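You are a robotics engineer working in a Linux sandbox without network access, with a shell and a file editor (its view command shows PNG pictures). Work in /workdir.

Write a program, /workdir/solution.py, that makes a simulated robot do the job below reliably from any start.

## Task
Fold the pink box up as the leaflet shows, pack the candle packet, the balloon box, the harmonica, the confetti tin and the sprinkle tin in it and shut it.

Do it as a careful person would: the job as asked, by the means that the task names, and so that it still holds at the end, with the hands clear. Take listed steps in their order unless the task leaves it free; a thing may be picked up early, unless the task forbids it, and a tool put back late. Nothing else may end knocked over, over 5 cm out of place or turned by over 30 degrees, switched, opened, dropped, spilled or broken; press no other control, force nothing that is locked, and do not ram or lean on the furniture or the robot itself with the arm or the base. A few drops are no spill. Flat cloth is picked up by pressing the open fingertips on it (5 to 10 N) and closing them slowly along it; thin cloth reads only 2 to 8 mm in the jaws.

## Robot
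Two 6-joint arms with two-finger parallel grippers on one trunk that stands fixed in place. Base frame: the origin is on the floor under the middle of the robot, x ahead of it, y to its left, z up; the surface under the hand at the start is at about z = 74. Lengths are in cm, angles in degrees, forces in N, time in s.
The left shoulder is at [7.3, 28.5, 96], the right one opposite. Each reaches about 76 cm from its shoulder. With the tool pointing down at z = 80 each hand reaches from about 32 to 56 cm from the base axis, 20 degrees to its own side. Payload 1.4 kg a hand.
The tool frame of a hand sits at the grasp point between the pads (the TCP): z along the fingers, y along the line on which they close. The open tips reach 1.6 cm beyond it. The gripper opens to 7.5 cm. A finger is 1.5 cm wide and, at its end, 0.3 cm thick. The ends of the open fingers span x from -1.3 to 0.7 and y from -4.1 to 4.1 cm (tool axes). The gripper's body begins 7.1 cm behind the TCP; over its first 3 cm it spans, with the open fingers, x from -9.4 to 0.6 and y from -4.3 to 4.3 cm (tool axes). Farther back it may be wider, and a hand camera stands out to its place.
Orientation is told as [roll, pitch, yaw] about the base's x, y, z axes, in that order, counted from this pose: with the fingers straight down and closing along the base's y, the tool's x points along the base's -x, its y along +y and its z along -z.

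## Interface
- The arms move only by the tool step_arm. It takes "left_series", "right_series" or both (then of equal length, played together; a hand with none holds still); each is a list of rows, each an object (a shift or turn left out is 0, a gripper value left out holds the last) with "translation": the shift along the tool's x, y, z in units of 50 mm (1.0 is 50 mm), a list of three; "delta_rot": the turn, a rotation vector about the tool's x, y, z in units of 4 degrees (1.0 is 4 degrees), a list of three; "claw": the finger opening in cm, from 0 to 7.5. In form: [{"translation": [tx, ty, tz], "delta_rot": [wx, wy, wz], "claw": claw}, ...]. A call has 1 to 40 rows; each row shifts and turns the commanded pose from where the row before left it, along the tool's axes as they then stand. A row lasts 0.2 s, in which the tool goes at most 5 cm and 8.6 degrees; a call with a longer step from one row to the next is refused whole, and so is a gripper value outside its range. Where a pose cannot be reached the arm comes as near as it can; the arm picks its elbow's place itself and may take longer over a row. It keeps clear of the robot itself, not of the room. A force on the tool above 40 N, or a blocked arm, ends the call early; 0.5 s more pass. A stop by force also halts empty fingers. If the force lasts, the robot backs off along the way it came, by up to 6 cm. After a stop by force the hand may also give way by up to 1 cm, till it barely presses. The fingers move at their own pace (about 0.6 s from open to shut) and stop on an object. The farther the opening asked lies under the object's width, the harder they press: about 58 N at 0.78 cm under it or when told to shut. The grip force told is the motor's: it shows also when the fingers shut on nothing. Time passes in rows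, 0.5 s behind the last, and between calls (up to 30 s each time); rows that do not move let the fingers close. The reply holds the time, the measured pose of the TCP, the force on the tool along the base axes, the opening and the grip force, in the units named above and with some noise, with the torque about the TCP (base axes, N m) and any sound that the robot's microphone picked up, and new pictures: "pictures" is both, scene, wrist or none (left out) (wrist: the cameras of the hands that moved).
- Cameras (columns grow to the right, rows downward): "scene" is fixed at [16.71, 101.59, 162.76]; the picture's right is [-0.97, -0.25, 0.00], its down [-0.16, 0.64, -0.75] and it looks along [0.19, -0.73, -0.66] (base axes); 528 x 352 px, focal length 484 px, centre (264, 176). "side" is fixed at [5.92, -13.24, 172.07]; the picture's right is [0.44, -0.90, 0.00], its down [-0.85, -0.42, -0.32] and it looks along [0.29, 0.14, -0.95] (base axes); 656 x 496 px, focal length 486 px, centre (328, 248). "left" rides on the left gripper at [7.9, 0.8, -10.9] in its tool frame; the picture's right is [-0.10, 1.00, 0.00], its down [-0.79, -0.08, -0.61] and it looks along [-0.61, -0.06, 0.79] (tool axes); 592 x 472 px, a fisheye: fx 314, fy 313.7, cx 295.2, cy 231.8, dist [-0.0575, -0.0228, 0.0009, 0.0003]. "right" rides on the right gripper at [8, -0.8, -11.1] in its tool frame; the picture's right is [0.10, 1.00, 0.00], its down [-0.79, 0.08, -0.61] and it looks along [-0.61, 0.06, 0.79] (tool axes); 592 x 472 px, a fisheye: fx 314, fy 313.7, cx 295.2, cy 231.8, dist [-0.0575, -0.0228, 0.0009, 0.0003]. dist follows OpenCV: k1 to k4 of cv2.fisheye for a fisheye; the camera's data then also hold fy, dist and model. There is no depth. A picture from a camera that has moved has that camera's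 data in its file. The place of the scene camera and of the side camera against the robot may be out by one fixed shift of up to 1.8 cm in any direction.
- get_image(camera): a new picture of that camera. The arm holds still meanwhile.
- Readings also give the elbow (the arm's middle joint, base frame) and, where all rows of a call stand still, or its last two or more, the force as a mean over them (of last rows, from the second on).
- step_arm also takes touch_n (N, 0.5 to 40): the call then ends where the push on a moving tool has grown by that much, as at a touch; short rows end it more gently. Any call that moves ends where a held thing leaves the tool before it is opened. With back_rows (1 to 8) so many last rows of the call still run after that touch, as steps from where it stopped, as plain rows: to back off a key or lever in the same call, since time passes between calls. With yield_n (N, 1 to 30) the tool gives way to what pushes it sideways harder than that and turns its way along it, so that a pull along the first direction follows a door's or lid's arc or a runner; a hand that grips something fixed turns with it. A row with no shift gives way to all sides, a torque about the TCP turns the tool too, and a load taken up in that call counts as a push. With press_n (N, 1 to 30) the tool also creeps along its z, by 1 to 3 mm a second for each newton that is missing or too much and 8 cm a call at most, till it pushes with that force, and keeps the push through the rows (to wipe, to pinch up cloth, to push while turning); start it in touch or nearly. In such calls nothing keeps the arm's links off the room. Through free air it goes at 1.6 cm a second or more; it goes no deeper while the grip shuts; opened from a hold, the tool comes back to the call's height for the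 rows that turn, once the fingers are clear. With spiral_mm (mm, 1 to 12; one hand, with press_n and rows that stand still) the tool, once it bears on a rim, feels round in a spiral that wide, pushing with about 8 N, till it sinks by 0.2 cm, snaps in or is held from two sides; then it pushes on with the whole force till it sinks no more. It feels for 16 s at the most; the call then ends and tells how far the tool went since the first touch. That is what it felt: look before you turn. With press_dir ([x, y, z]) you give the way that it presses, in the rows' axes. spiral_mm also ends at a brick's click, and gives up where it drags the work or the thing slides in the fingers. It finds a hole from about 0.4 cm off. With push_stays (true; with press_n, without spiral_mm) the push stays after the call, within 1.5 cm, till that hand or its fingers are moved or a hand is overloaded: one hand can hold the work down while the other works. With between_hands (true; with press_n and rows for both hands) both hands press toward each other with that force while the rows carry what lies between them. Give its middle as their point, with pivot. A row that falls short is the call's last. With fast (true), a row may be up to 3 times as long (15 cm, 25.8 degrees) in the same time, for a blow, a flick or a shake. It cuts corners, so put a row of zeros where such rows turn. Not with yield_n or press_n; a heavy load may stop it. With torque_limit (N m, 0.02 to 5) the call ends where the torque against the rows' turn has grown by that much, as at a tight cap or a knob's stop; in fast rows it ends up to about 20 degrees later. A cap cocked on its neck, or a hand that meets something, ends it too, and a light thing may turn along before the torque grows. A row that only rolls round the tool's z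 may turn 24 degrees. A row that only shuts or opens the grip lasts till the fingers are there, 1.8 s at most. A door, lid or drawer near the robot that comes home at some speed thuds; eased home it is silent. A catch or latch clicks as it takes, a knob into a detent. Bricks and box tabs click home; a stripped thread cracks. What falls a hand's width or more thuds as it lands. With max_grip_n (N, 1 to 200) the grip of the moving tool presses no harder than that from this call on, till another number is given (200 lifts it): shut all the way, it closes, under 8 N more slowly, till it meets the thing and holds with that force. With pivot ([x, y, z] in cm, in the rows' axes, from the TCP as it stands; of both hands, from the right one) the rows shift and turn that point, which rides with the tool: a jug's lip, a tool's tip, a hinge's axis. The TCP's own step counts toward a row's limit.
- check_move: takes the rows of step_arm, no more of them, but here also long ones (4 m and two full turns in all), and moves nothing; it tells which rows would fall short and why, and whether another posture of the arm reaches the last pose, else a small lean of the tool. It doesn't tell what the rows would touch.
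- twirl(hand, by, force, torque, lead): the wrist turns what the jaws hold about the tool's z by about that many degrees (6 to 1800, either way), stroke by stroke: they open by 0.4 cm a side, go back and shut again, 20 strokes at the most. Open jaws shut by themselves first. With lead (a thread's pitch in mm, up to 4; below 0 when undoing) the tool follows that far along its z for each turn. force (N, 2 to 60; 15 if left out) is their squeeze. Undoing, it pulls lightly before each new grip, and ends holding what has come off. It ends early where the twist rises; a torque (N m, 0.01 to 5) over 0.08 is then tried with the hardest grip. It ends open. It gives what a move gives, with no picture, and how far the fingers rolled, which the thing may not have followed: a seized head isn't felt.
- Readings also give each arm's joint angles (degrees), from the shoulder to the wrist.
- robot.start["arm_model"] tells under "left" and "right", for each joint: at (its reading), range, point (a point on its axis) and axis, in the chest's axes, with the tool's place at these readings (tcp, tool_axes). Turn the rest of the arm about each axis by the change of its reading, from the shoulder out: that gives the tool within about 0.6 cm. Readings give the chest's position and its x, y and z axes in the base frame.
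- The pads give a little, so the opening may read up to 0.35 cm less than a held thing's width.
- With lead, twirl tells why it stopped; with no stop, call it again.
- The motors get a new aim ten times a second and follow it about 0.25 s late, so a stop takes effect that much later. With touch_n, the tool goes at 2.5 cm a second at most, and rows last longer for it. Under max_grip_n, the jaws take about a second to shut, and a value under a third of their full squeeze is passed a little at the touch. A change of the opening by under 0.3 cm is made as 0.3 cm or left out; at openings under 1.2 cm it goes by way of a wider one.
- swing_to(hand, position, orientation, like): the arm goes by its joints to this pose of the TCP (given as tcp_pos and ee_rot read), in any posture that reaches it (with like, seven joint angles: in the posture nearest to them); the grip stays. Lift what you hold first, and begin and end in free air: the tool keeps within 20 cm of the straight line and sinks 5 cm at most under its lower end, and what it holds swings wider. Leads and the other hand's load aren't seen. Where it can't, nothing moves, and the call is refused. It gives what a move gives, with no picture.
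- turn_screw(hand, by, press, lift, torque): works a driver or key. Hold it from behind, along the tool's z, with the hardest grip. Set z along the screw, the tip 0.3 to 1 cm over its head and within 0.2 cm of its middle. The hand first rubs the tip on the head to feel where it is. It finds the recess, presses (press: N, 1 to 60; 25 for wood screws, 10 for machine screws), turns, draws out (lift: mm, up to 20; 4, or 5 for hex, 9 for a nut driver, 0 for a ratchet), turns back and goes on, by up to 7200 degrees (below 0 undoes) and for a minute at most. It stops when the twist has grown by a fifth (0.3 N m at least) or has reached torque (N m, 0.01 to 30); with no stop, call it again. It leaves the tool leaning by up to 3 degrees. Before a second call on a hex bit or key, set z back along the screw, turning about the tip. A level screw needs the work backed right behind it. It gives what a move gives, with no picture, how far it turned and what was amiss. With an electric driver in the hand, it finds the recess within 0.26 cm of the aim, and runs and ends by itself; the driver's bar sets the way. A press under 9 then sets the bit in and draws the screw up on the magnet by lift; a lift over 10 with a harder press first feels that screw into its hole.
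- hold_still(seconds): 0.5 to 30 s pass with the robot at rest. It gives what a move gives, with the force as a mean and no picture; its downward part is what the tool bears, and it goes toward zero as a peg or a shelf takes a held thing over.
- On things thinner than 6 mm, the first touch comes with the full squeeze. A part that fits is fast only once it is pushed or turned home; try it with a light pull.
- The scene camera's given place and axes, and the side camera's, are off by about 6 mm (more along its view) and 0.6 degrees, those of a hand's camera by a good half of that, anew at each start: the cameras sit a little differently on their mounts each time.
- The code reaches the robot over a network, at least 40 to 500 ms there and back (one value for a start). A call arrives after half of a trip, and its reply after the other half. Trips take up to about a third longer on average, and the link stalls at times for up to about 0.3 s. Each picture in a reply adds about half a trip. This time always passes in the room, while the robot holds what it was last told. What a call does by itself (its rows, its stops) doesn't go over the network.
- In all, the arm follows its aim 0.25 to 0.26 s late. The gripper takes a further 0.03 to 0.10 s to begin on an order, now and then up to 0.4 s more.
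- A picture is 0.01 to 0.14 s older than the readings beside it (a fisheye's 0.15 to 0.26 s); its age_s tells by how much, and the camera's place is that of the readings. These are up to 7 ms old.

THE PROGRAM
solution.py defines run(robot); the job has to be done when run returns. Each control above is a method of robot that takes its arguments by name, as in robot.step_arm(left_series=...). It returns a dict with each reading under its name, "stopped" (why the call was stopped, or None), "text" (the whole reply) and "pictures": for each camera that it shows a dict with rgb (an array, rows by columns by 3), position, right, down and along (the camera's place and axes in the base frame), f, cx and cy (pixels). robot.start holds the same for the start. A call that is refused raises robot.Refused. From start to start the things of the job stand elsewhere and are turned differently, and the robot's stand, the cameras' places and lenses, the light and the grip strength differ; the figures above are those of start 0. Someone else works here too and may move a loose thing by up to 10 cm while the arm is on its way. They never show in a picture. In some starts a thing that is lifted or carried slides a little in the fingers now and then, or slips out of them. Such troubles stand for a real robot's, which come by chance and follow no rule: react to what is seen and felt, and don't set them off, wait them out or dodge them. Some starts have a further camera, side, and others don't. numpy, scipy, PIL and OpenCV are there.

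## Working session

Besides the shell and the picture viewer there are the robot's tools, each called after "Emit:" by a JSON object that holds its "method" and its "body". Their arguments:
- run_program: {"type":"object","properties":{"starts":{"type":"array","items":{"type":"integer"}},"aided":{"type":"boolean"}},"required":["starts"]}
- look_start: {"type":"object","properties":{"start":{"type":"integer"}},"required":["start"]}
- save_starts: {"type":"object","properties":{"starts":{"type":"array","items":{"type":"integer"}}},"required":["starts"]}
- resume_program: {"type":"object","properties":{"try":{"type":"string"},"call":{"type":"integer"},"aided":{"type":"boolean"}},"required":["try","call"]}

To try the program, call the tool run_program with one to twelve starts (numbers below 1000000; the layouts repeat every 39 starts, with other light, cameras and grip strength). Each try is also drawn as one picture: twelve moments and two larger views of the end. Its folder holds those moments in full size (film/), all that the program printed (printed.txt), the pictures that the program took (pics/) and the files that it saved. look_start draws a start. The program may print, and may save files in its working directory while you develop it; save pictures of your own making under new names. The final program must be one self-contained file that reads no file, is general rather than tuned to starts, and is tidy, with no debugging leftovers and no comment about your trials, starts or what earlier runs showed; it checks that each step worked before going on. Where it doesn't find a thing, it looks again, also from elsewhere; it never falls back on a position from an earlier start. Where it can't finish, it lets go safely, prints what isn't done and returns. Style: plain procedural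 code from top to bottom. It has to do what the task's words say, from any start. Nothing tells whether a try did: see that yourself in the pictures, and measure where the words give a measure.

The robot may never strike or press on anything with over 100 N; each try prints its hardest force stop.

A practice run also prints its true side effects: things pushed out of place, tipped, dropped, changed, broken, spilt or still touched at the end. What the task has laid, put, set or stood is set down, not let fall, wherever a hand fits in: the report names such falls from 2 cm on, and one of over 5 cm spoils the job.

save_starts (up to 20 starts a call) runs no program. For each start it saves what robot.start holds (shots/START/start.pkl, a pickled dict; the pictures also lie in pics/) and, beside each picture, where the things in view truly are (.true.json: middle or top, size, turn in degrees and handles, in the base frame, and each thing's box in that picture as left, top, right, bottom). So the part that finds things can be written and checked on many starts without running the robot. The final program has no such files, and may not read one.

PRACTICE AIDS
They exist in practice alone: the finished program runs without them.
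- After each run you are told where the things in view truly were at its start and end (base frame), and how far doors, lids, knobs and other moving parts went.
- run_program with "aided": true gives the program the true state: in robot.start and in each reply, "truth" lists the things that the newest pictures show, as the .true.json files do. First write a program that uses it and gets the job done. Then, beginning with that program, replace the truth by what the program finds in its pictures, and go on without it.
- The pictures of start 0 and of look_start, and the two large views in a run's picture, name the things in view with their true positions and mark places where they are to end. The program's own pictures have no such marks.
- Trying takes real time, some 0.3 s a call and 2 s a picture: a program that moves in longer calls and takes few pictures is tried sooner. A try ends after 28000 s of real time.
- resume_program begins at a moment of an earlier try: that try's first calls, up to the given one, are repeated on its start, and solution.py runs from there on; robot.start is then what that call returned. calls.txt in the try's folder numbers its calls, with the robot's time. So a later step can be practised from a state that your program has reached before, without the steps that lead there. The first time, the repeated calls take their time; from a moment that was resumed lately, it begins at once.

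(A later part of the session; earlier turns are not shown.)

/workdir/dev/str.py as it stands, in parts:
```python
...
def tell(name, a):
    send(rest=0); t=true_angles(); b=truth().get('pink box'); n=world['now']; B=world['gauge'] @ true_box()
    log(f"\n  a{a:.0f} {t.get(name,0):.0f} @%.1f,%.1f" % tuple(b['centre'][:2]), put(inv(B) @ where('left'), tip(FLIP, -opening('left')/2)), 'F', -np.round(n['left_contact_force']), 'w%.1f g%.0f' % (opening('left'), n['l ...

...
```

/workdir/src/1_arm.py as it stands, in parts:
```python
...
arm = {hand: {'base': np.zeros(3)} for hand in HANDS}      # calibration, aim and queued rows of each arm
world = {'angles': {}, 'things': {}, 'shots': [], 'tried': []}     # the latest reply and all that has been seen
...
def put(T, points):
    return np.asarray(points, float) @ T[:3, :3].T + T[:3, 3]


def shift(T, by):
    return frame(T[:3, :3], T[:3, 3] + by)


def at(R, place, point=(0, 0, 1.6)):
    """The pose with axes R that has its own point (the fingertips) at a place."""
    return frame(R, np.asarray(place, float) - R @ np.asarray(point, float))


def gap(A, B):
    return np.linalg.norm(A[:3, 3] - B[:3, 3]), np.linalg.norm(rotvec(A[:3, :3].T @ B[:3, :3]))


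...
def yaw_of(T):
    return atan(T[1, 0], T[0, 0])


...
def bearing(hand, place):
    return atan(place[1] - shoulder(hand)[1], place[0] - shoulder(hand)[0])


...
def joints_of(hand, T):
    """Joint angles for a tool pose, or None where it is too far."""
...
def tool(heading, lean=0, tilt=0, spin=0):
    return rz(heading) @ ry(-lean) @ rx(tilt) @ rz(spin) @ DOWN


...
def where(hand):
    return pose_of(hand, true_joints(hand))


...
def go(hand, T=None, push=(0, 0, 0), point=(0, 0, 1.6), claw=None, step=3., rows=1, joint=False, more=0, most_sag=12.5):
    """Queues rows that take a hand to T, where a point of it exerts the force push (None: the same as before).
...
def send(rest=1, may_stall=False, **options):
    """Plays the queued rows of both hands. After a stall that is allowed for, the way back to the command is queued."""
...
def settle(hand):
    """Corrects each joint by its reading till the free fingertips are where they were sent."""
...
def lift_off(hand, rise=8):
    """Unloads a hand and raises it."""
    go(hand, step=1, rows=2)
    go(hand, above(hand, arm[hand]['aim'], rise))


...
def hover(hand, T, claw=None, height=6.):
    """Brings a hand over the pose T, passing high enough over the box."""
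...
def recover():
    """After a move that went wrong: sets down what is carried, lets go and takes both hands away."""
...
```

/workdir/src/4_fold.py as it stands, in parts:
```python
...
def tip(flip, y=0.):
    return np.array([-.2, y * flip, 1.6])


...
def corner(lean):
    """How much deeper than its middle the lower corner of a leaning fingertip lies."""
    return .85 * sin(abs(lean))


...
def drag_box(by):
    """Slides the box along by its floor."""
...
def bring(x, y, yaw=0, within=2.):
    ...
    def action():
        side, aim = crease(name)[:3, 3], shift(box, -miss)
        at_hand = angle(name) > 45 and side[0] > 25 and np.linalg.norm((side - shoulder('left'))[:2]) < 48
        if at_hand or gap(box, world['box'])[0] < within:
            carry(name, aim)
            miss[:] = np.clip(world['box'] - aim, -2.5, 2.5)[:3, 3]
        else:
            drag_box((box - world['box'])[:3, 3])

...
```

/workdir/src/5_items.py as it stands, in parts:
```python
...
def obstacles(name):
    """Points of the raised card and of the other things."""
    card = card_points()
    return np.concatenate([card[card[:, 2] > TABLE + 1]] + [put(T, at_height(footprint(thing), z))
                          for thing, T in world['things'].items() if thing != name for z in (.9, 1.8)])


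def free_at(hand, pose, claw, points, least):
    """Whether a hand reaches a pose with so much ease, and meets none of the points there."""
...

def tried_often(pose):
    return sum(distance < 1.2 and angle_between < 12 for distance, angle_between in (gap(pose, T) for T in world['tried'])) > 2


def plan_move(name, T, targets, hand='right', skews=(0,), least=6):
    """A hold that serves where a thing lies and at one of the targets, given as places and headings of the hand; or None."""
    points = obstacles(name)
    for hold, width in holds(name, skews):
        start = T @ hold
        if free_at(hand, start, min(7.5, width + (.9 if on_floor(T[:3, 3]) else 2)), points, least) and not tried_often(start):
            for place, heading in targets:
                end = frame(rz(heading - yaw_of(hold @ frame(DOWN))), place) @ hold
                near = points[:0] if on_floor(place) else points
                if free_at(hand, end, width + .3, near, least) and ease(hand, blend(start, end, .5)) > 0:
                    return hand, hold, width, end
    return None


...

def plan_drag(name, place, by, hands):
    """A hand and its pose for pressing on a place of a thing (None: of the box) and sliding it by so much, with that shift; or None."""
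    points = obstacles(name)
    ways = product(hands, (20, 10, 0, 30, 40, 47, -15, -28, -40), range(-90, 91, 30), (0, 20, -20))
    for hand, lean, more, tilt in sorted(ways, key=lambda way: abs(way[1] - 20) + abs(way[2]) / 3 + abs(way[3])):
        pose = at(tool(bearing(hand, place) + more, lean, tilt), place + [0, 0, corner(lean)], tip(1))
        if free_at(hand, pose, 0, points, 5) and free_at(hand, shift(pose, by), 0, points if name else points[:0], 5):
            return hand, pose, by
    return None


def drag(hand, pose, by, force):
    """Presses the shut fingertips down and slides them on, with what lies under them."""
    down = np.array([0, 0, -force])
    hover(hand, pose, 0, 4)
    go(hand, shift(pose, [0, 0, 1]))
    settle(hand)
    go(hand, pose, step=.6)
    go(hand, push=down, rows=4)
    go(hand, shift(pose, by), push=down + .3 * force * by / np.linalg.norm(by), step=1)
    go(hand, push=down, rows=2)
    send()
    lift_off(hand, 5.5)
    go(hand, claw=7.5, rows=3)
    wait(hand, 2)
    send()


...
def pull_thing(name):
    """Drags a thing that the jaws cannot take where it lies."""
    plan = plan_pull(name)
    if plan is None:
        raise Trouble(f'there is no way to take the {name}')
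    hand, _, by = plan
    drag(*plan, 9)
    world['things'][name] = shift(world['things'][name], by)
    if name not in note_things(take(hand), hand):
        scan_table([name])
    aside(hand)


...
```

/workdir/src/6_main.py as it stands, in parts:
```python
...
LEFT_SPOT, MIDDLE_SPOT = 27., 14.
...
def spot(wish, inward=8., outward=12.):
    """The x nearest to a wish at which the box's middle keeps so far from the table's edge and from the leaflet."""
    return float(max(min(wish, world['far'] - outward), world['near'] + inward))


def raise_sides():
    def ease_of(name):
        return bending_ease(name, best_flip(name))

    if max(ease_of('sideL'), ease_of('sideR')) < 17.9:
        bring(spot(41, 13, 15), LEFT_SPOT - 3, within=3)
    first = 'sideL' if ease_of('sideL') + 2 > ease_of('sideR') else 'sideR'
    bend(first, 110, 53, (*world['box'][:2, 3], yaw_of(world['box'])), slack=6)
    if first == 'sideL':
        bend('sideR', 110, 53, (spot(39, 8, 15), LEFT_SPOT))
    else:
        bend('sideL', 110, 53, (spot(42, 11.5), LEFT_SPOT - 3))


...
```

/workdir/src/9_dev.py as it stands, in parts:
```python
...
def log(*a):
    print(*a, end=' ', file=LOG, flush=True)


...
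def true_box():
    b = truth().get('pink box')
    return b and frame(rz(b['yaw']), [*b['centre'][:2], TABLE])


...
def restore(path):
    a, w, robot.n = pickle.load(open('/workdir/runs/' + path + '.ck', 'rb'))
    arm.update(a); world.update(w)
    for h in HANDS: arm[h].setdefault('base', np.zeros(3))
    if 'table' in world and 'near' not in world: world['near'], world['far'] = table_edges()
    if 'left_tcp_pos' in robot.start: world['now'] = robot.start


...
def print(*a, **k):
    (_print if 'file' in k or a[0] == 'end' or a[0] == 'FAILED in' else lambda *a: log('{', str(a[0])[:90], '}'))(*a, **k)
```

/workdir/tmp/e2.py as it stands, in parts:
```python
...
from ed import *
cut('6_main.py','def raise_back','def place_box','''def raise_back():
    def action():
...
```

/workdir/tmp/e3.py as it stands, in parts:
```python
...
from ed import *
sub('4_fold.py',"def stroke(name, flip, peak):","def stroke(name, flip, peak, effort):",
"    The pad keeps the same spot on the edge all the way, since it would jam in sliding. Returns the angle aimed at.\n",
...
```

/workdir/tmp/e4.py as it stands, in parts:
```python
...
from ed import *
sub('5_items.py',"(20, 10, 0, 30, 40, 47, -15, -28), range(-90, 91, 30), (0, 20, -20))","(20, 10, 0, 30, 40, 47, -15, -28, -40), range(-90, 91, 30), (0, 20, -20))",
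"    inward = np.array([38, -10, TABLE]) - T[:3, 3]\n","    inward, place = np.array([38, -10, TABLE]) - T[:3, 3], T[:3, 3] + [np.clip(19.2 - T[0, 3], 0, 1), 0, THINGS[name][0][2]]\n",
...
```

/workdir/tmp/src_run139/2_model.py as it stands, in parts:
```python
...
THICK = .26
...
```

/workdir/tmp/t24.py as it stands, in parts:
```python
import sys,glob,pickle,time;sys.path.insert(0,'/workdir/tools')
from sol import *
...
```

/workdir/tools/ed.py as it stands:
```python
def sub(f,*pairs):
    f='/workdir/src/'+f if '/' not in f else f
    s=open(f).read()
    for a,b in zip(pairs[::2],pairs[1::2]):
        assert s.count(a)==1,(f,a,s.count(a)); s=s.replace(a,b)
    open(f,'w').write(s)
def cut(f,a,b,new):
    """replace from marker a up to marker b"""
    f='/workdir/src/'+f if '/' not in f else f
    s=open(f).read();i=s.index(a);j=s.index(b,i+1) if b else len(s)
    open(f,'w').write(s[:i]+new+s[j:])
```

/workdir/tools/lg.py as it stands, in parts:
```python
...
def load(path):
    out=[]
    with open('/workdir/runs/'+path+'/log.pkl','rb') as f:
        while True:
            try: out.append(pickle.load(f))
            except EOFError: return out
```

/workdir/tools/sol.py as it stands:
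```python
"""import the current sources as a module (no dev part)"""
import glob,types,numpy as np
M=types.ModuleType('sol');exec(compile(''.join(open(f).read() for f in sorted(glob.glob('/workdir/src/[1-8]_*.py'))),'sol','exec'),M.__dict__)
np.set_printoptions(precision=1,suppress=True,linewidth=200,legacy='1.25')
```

```bash
cd /workdir && export OMP_NUM_THREADS=1 OPENBLAS_NUM_THREADS=1 && ls runs/142_start339/*drag_box.ck runs/142_start108/*pull_thing.ck | head -6; cat > tmp/t25.py <<'E'
import sys,glob,pickle,time;sys.path.insert(0,'/workdir/tools')
from sol import *
for f in sorted(glob.glob('runs/142_start339/*drag_box.ck')):
    a,w,n=pickle.load(open(f,'rb'));M.arm.update(a);M.world.update(w);W=M.world
    by=np.array([39,27,74])-W['box'][:3,3]
    hand,pose,by=M.plan_drag(None,M.put(W['box'],[-3,0,.26]),1.1*by,['left']);print(f,by,pose[:3,2],pose[:3,1],M.joints_of(hand,pose))
L=[]
f=open('runs/142_start339/log.pkl','rb')
while 1:
    try: r=pickle.load(f)
    except EOFError: break
    if r[0]=='call' and r[1] in (63,137,138,144,145): print(r[1],len(r[3]['left_series']),r[4]['left_tcp_pos'],r[4]['left_ee_rot'],r[4]['left_contact_force'])
E
python tmp/t25.py; ls runs/142_start339/pics | tail -22 | tr '\n' ' '
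```

```text
runs/142_start108/105_pull_thing.ck
runs/142_start108/112_pull_thing.ck
runs/142_start108/119_pull_thing.ck
runs/142_start108/126_pull_thing.ck
runs/142_start108/133_pull_thing.ck
runs/142_start108/140_pull_thing.ck
runs/142_start339/134_drag_box.ck [ 6.6 -1.5  0. ] [ 0.1 -0.3 -0.9] [0.9 0.4 0. ] [ -0.2   9.1 152.6   9.7  71.9 -64.1]
runs/142_start339/57_drag_box.ck [-14.7  21.    0. ] [ 0.3 -0.2 -0.9] [0.5 0.9 0. ] [27.1 45.5 92.5 22.  90.  -0. ]
63 33 [36.63, 26.47, 76.63] [3.3, -24.9, -30.9] [0.7, -0.2, 6.1]
137 21 [30.57, 28.71, 75.7] [-4.5, -13.4, -64.0] [-3.2, 0.8, 21.8]
138 12 [36.62, 27.61, 82.32] [6.4, -21.9, -68.8] [0.9, 0.1, -0.7]
144 20 [31.43, 28.28, 75.79] [-3.5, -15.7, -65.7] [-3.1, 0.1, 20.2]
145 12 [36.58, 27.53, 82.07] [6.4, -21.7, -70.2] [0.7, -0.2, -0.1]
172_left.json 172_left.png 174_left.json 174_left.png 180_left.json 180_left.png 182_left.json 182_left.png 191_left.json 191_left.png 193_left.json 193_left.png 197_left.json 197_left.png 200_left.json 200_left.png 202_left.json 202_left.png 204_left.json 204_left.png 208_left.json 208_left.png 
```

```bash
cd /workdir && export OMP_NUM_THREADS=1 OPENBLAS_NUM_THREADS=1 && cat > tmp/e5.py <<'E'
import sys;sys.path.insert(0,'tools')
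from ed import *
sub('5_items.py','''def drag(hand, pose, by, force):
    """Presses the shut fingertips down and slides them on, with what lies under them."""
    down = np.array([0, 0, -force])
    hover(hand, pose, 0, 4)
    go(hand, shift(pose, [0, 0, 1]))
''','''def drag(hand, pose, by, force, entry=0.):
    """Presses the shut fingertips down and slides them on, with what lies under them; they come down so far along the way."""
    down = np.array([0, 0, -force])
    hover(hand, shift(pose, entry * by), 0, 4)
    go(hand, shift(pose, entry * by + [0, 0, 1]))
    go(hand, shift(pose, [0, 0, 1]), step=1.5)
''',"    drag(*plan, 9)\n","    world['tried'].append(pose)\n    drag(*plan, 9, 1)\n","    hand, _, by = plan\n","    hand, pose, by = plan\n",
"points if name else points[:0], 5):\n","points if name else points[:0], 5) and not tried(pose):\n",
"""def tried_often(pose):
    return sum(distance < 1.2 and angle_between < 12 for distance, angle_between in (gap(pose, T) for T in world['tried'])) > 2
""","""def tried(pose):
    \"\"\"How often a hand has been sent to about this pose before.\"\"\"
    return sum(distance < 1.2 and turned < 12 for distance, turned in (gap(pose, T) for T in world['tried']))
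""","and not tried_often(start):","and tried(start) < 3:")
E
python tmp/e5.py; cat > dev/drag.py <<'E'


def trial(lean, more, tilt, claw, force, by, side=.3):
    def pose():
        place = put(world['box'], [-1, 0, THICK + corner(lean)])
        return at(tool(bearing('left', place) + more, lean, tilt), place, tip(1))
    hover('left', pose(), claw, 4); go('left', shift(pose(), [0, 0, 1])); settle('left'); go('left', pose(), step=.6)
    go('left', push=[0, 0, -force], step=.5, rows=4)
    send()
    b0, t0 = true_box(), where('left')
    by = np.array([*by, 0.])
    go('left', shift(pose(), by), push=[0, 0, -force] + side * force * by / np.linalg.norm(by), step=1)
    send()
    b1, t1, F = true_box(), where('left'), world['now']['left_contact_force']
    lift_off('left', 5)
    send()
    log('\n', (lean, more, tilt, claw, force), 'hand', (put(t1, [0, 0, 1.6]) - put(t0, [0, 0, 1.6]))[:2], 'box', (b1 - b0)[:2, 3], round(yaw_of(b1) - yaw_of(b0)), F)
    world['box'] = world['gauge'] @ true_box()


def first():
    for args in ((20, 0, 0, 0, 15), (0, 0, 0, 0, 15), (-15, 0, 0, 0, 15), (10, 0, 0, 5, 15), (20, 0, 0, 0, 8), (20, -60, 0, 5, 15), (20, -60, 0, 0, 8), (33, 0, 0, 0, 15)):
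        try:
            trial(*args, (4, 0))
            if world['box'][0, 3] > 35: trial(*args, (-4, 0))
        except Trouble as why: log(args, why); recover()
E
python tools/build.py resume=142_start339/134_drag_box until=first extra=dev/drag.py
```

```text
(no output)
```

Emit:
{"method": "resume_program", "body": {"try": "142_start339", "call": 134, "aided": true}}

```text
start 339: the program ran to its end; ended at 483 s after 104 calls; force stops 1, the hardest at 40 N; side effects: none; picture: runs/143_start339/film.png
truly, at the start (base frame, cm): pink box middle [52.2, 7.9, 74.1], turned -31.0 degrees; candle packet middle [40.2, -17.9, 74.8], turned -82.0 degrees; pink box inside top [52.3, 8.1, 74.3], turned -31.0 degrees; balloon box middle [54.1, -18.9, 74.9], turned -130.0 degrees; harmonica middle [35.4, -6.2, 74.8], turned -176.0 degrees; confetti tin middle [35.1, -25.1, 74.8], turned -19.0 degrees; sprinkle tin middle [42.3, -30.7, 74.9], turned 160.0 degrees; pink box left front ear middle [37.8, 6.3, 74.1], turned to 0.0 degrees (shut 90.0, open 0.0); pink box left side middle [42.2, 13.8, 74.1], turned to 0.0 degrees (shut 90.0, open 0.0); pink box inner wall middle [45.5, -3.4, 74.1], turned to 0.0 degrees (shut 90.0, open 0.0); pink box wall top middle [46.7, -1.5, 74.1], turned to -0.0 degrees (shut 90.0, open 0.0); pink box front wall middle [47.8, 0.5, 74.1], turned to -0.0 degrees (shut 90.0, open 0.0); pink box left back ear middle [46.6, 21.2, 74.1], turned to 0.0 degrees (shut 90.0, open 0.0); pink box back wall middle [56.6, 15.3, 74.1], turned to -0.0 degrees (shut 90.0, open 0.0); pink box right front ear middle [57.7, -5.5, 74.1], turned to 0.0 degrees (shut 90.0, open 0.0); pink box left lid wing middle [51.8,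 28.0, 74.1], turned to 0.0 degrees (shut 90.0, open 0.0)
truly, at the end (base frame, cm): pink box middle [32.8, 26.7, 74.2], turned -9.0 degrees; candle packet middle [40.2, -17.9, 74.8], turned -82.0 degrees; pink box inside top [32.8, 26.9, 74.3], turned -9.0 degrees; balloon box middle [54.1, -18.9, 74.9], turned -130.0 degrees; harmonica middle [52.3, -27.9, 74.8], turned -179.0 degrees; confetti tin middle [35.1, -25.1, 74.8], turned -19.0 degrees; sprinkle tin middle [42.3, -30.7, 74.9], turned 160.0 degrees; pink box back wall middle [34.0, 35.2, 74.2], turned to -0.0 degrees (shut 90.0, open 0.0); pink box left back ear middle [23.4, 36.7, 75.7], turned to 0.0 degrees (shut 90.0, open 0.0); pink box lid middle [35.2, 43.2, 74.1], turned to 0.0 degrees (shut 90.0, open 0.0); pink box left lid wing middle [24.7, 45.1, 74.2], turned to 0.0 degrees (shut 90.0, open 0.0); pink box left side middle [22.1, 28.3, 75.8], turned to 54.4 degrees (shut 90.0, open 0.0); pink box right back ear middle [45.2, 33.5, 75.2], turned to 0.4 degrees (shut 90.0, open 0.0); pink box lid flap middle [36.4, 50.8, 74.2], turned to 0.0 degrees (shut 90.0, open 0.0); pink box right lid wing middle [45.8, 41.9, 74.2], turned to 0.1 degrees (shut 90.0, open 0.0); pink box right side middle [43.9, 25.0, 75.2], turned to 31.8 degrees (shut 90.0, open 0.0)
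truly, parts that move: pink box left front ear turns from 90 (shut) to 0 (open) degrees: 0 at the start, 0 to 0 on the way, -0 at the end; pink box left side turns from 90 (shut) to 0 (open) degrees: 0 at the start, 0 to 88.8 on the way, 54.4 at the end; pink box inner wall turns from 90 (shut) to 0 (open) degrees: 0 at the start, 0 to 0 on the way, -0 at the end; pink box wall top turns from 90 (shut) to 0 (open) degrees: -0 at the start, -0 to -0 on the way, -0 at the end; pink box front wall turns from 90 (shut) to 0 (open) degrees: -0 at the start, -0 to 0.2 on the way, 0 at the end; pink box left back ear turns from 90 (shut) to 0 (open) degrees: 0 at the start, 0 to 0 on the way, 0 at the end; pink box back wall turns from 90 (shut) to 0 (open) degrees: -0 at the start, -0 to -0 on the way, -0 at the end; pink box right front ear turns from 90 (shut) to 0 (open) degrees: 0 at the start, 0 to 0.1 on the way, 0.1 at the end
end 238 {'sL': 60, 'sR': 32}
```

```bash
cd /workdir; cat runs/143_*/trace.txt
```

```text
FIRST 134: 
 (20, 0, 0, 0, 15) hand [0.4 0.2] box [0.2 0. ] 0 [-8.4, -1.2, 23.2] 
 (0, 0, 0, 0, 15) hand [2.1 0.2] box [1.7 0. ] 1 [-6.5, -0.1, 13.8] 
 (0, 0, 0, 0, 15) hand [-4.6 -0. ] box [-3.1  0. ] -2 [3.9, 1.2, 7.2] 
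 (-15, 0, 0, 0, 15) hand [3.5 0. ] box [3.1 0. ] 2 [-4.6, -0.4, 8.9] 
 (-15, 0, 0, 0, 15) hand [-1.6 -0.2] box [-1.  -0.1] 0 [5.9, 0.4, 12.0] 
 (10, 0, 0, 5, 15) hand [1.  0.3] box [0.7 0.1] 0 [-6.1, -1.5, 15.5] 
 (10, 0, 0, 5, 15) hand [-2.9  0.1] box [-1.  0.] -1 [2.5, 0.7, -0.1] 
 (20, 0, 0, 0, 8) hand [0.5 0.1] box [ 0.3 -0.1] 0 [-7.1, -0.7, 16.5] (20, 0, 0, 0, 8) row 4 (row 4: the arm would meet the robot's body; short by 0.7 cm and 1.0 degrees) recover 
 (20, -60, 0, 5, 15) hand [1.9 0.2] box [1.3 0.1] 0 [-7.9, 0.1, 17.9] 
 (20, -60, 0, 5, 15) hand [-4.8 -0. ] box [-3.4  0.2] -2 [5.1, 0.5, 8.0] 
 (20, -60, 0, 0, 8) hand [1.9 0.1] box [1.4 0. ] 1 [-2.9, 0.5, 12.1] 
 (20, -60, 0, 0, 8) hand [-4.3  0.1] box [-2.7  0.1] -2 [2.7, -0.1, 4.8] (33, 0, 0, 0, 15) row 17 (row 17: the arm would meet the robot's body; short by 1.5 cm and 0.0 degrees) recover 
```

```bash
cd /workdir && export OMP_NUM_THREADS=1 OPENBLAS_NUM_THREADS=1 && cat > tmp/e6.py <<'E'
import sys;sys.path.insert(0,'tools')
from ed import *
cut('5_items.py','def plan_drag','def drag(','''def plan_drag(name, place, by, hands):
    """A hand, its pose and the shift for sliding a thing (None: the box) by pressing on a place of it; or None.

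    The fingers should trail behind the wrist, since they dig in when they are pushed ahead.
    """
    points, ways = obstacles(name), []
    for hand, lean, more, tilt in product(hands, (20, 10, 0, 30, 40, 47, -15, -28, -40), range(-90, 91, 30), (0, 20, -20)):
        pose = at(tool(bearing(hand, place) + more, lean, tilt), place + [0, 0, corner(lean)], tip(1))
        ahead = pose[:3, 2] @ by / np.linalg.norm(by)
        ways.append((abs(lean - 20) / 2 + abs(more) / 3 + abs(tilt) + 150 * max(0, ahead + .2), hand, pose))
    for _, hand, pose in sorted(ways, key=lambda way: way[0]):
        if free_at(hand, pose, 0, points, 5) and free_at(hand, shift(pose, by), 0, points if name else points[:0], 5) and not tried(pose):
            return hand, pose, by
    return None


''')
sub('4_fold.py',"side[0] > 25 and","side[0] > 24 and")
sub('6_main.py',"(spot(39, 8, 15), LEFT_SPOT))","(spot(40, 8, 15), LEFT_SPOT))")
E
python tmp/e6.py; python tmp/t22.py | grep -v "'box', 20"; python tmp/t25.py | head -2; python tools/build.py final; python tools/flake.py | grep -v "unused local"; python tools/build.py
```

```text
23 [('cand', 'right', 'move', array([ 38., -36.]), 0)]
30 [('conf', 'right', 'move', array([ 46., -14.]), 0), ('ball', 'right', 'move', array([ 46., -28.]), 0), ('spri', 'left', 'drag', array([22.5,  6.7]), 4), ('spri', 'right', 'move', array([ 44., -38.]), 0), ('harm', 'right', 'drag', array([26.4, -6. ]), 2), ('harm', 'right', 'move', array([ 36., -30.]), 0)]
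runs/142_start339/134_drag_box.ck [ 6.6 -1.5  0. ] [-0.3  0.  -1. ] [0.1 1.  0. ] [  5.3  33.4 121.4  40.2  90.    0. ]
runs/142_start339/57_drag_box.ck [-14.7  21.    0. ] [ 0.3 -0.2 -0.9] [0.5 0.9 0. ] [27.1 45.5 92.5 22.  90.  -0. ]
unused globals ['run']
long []
```

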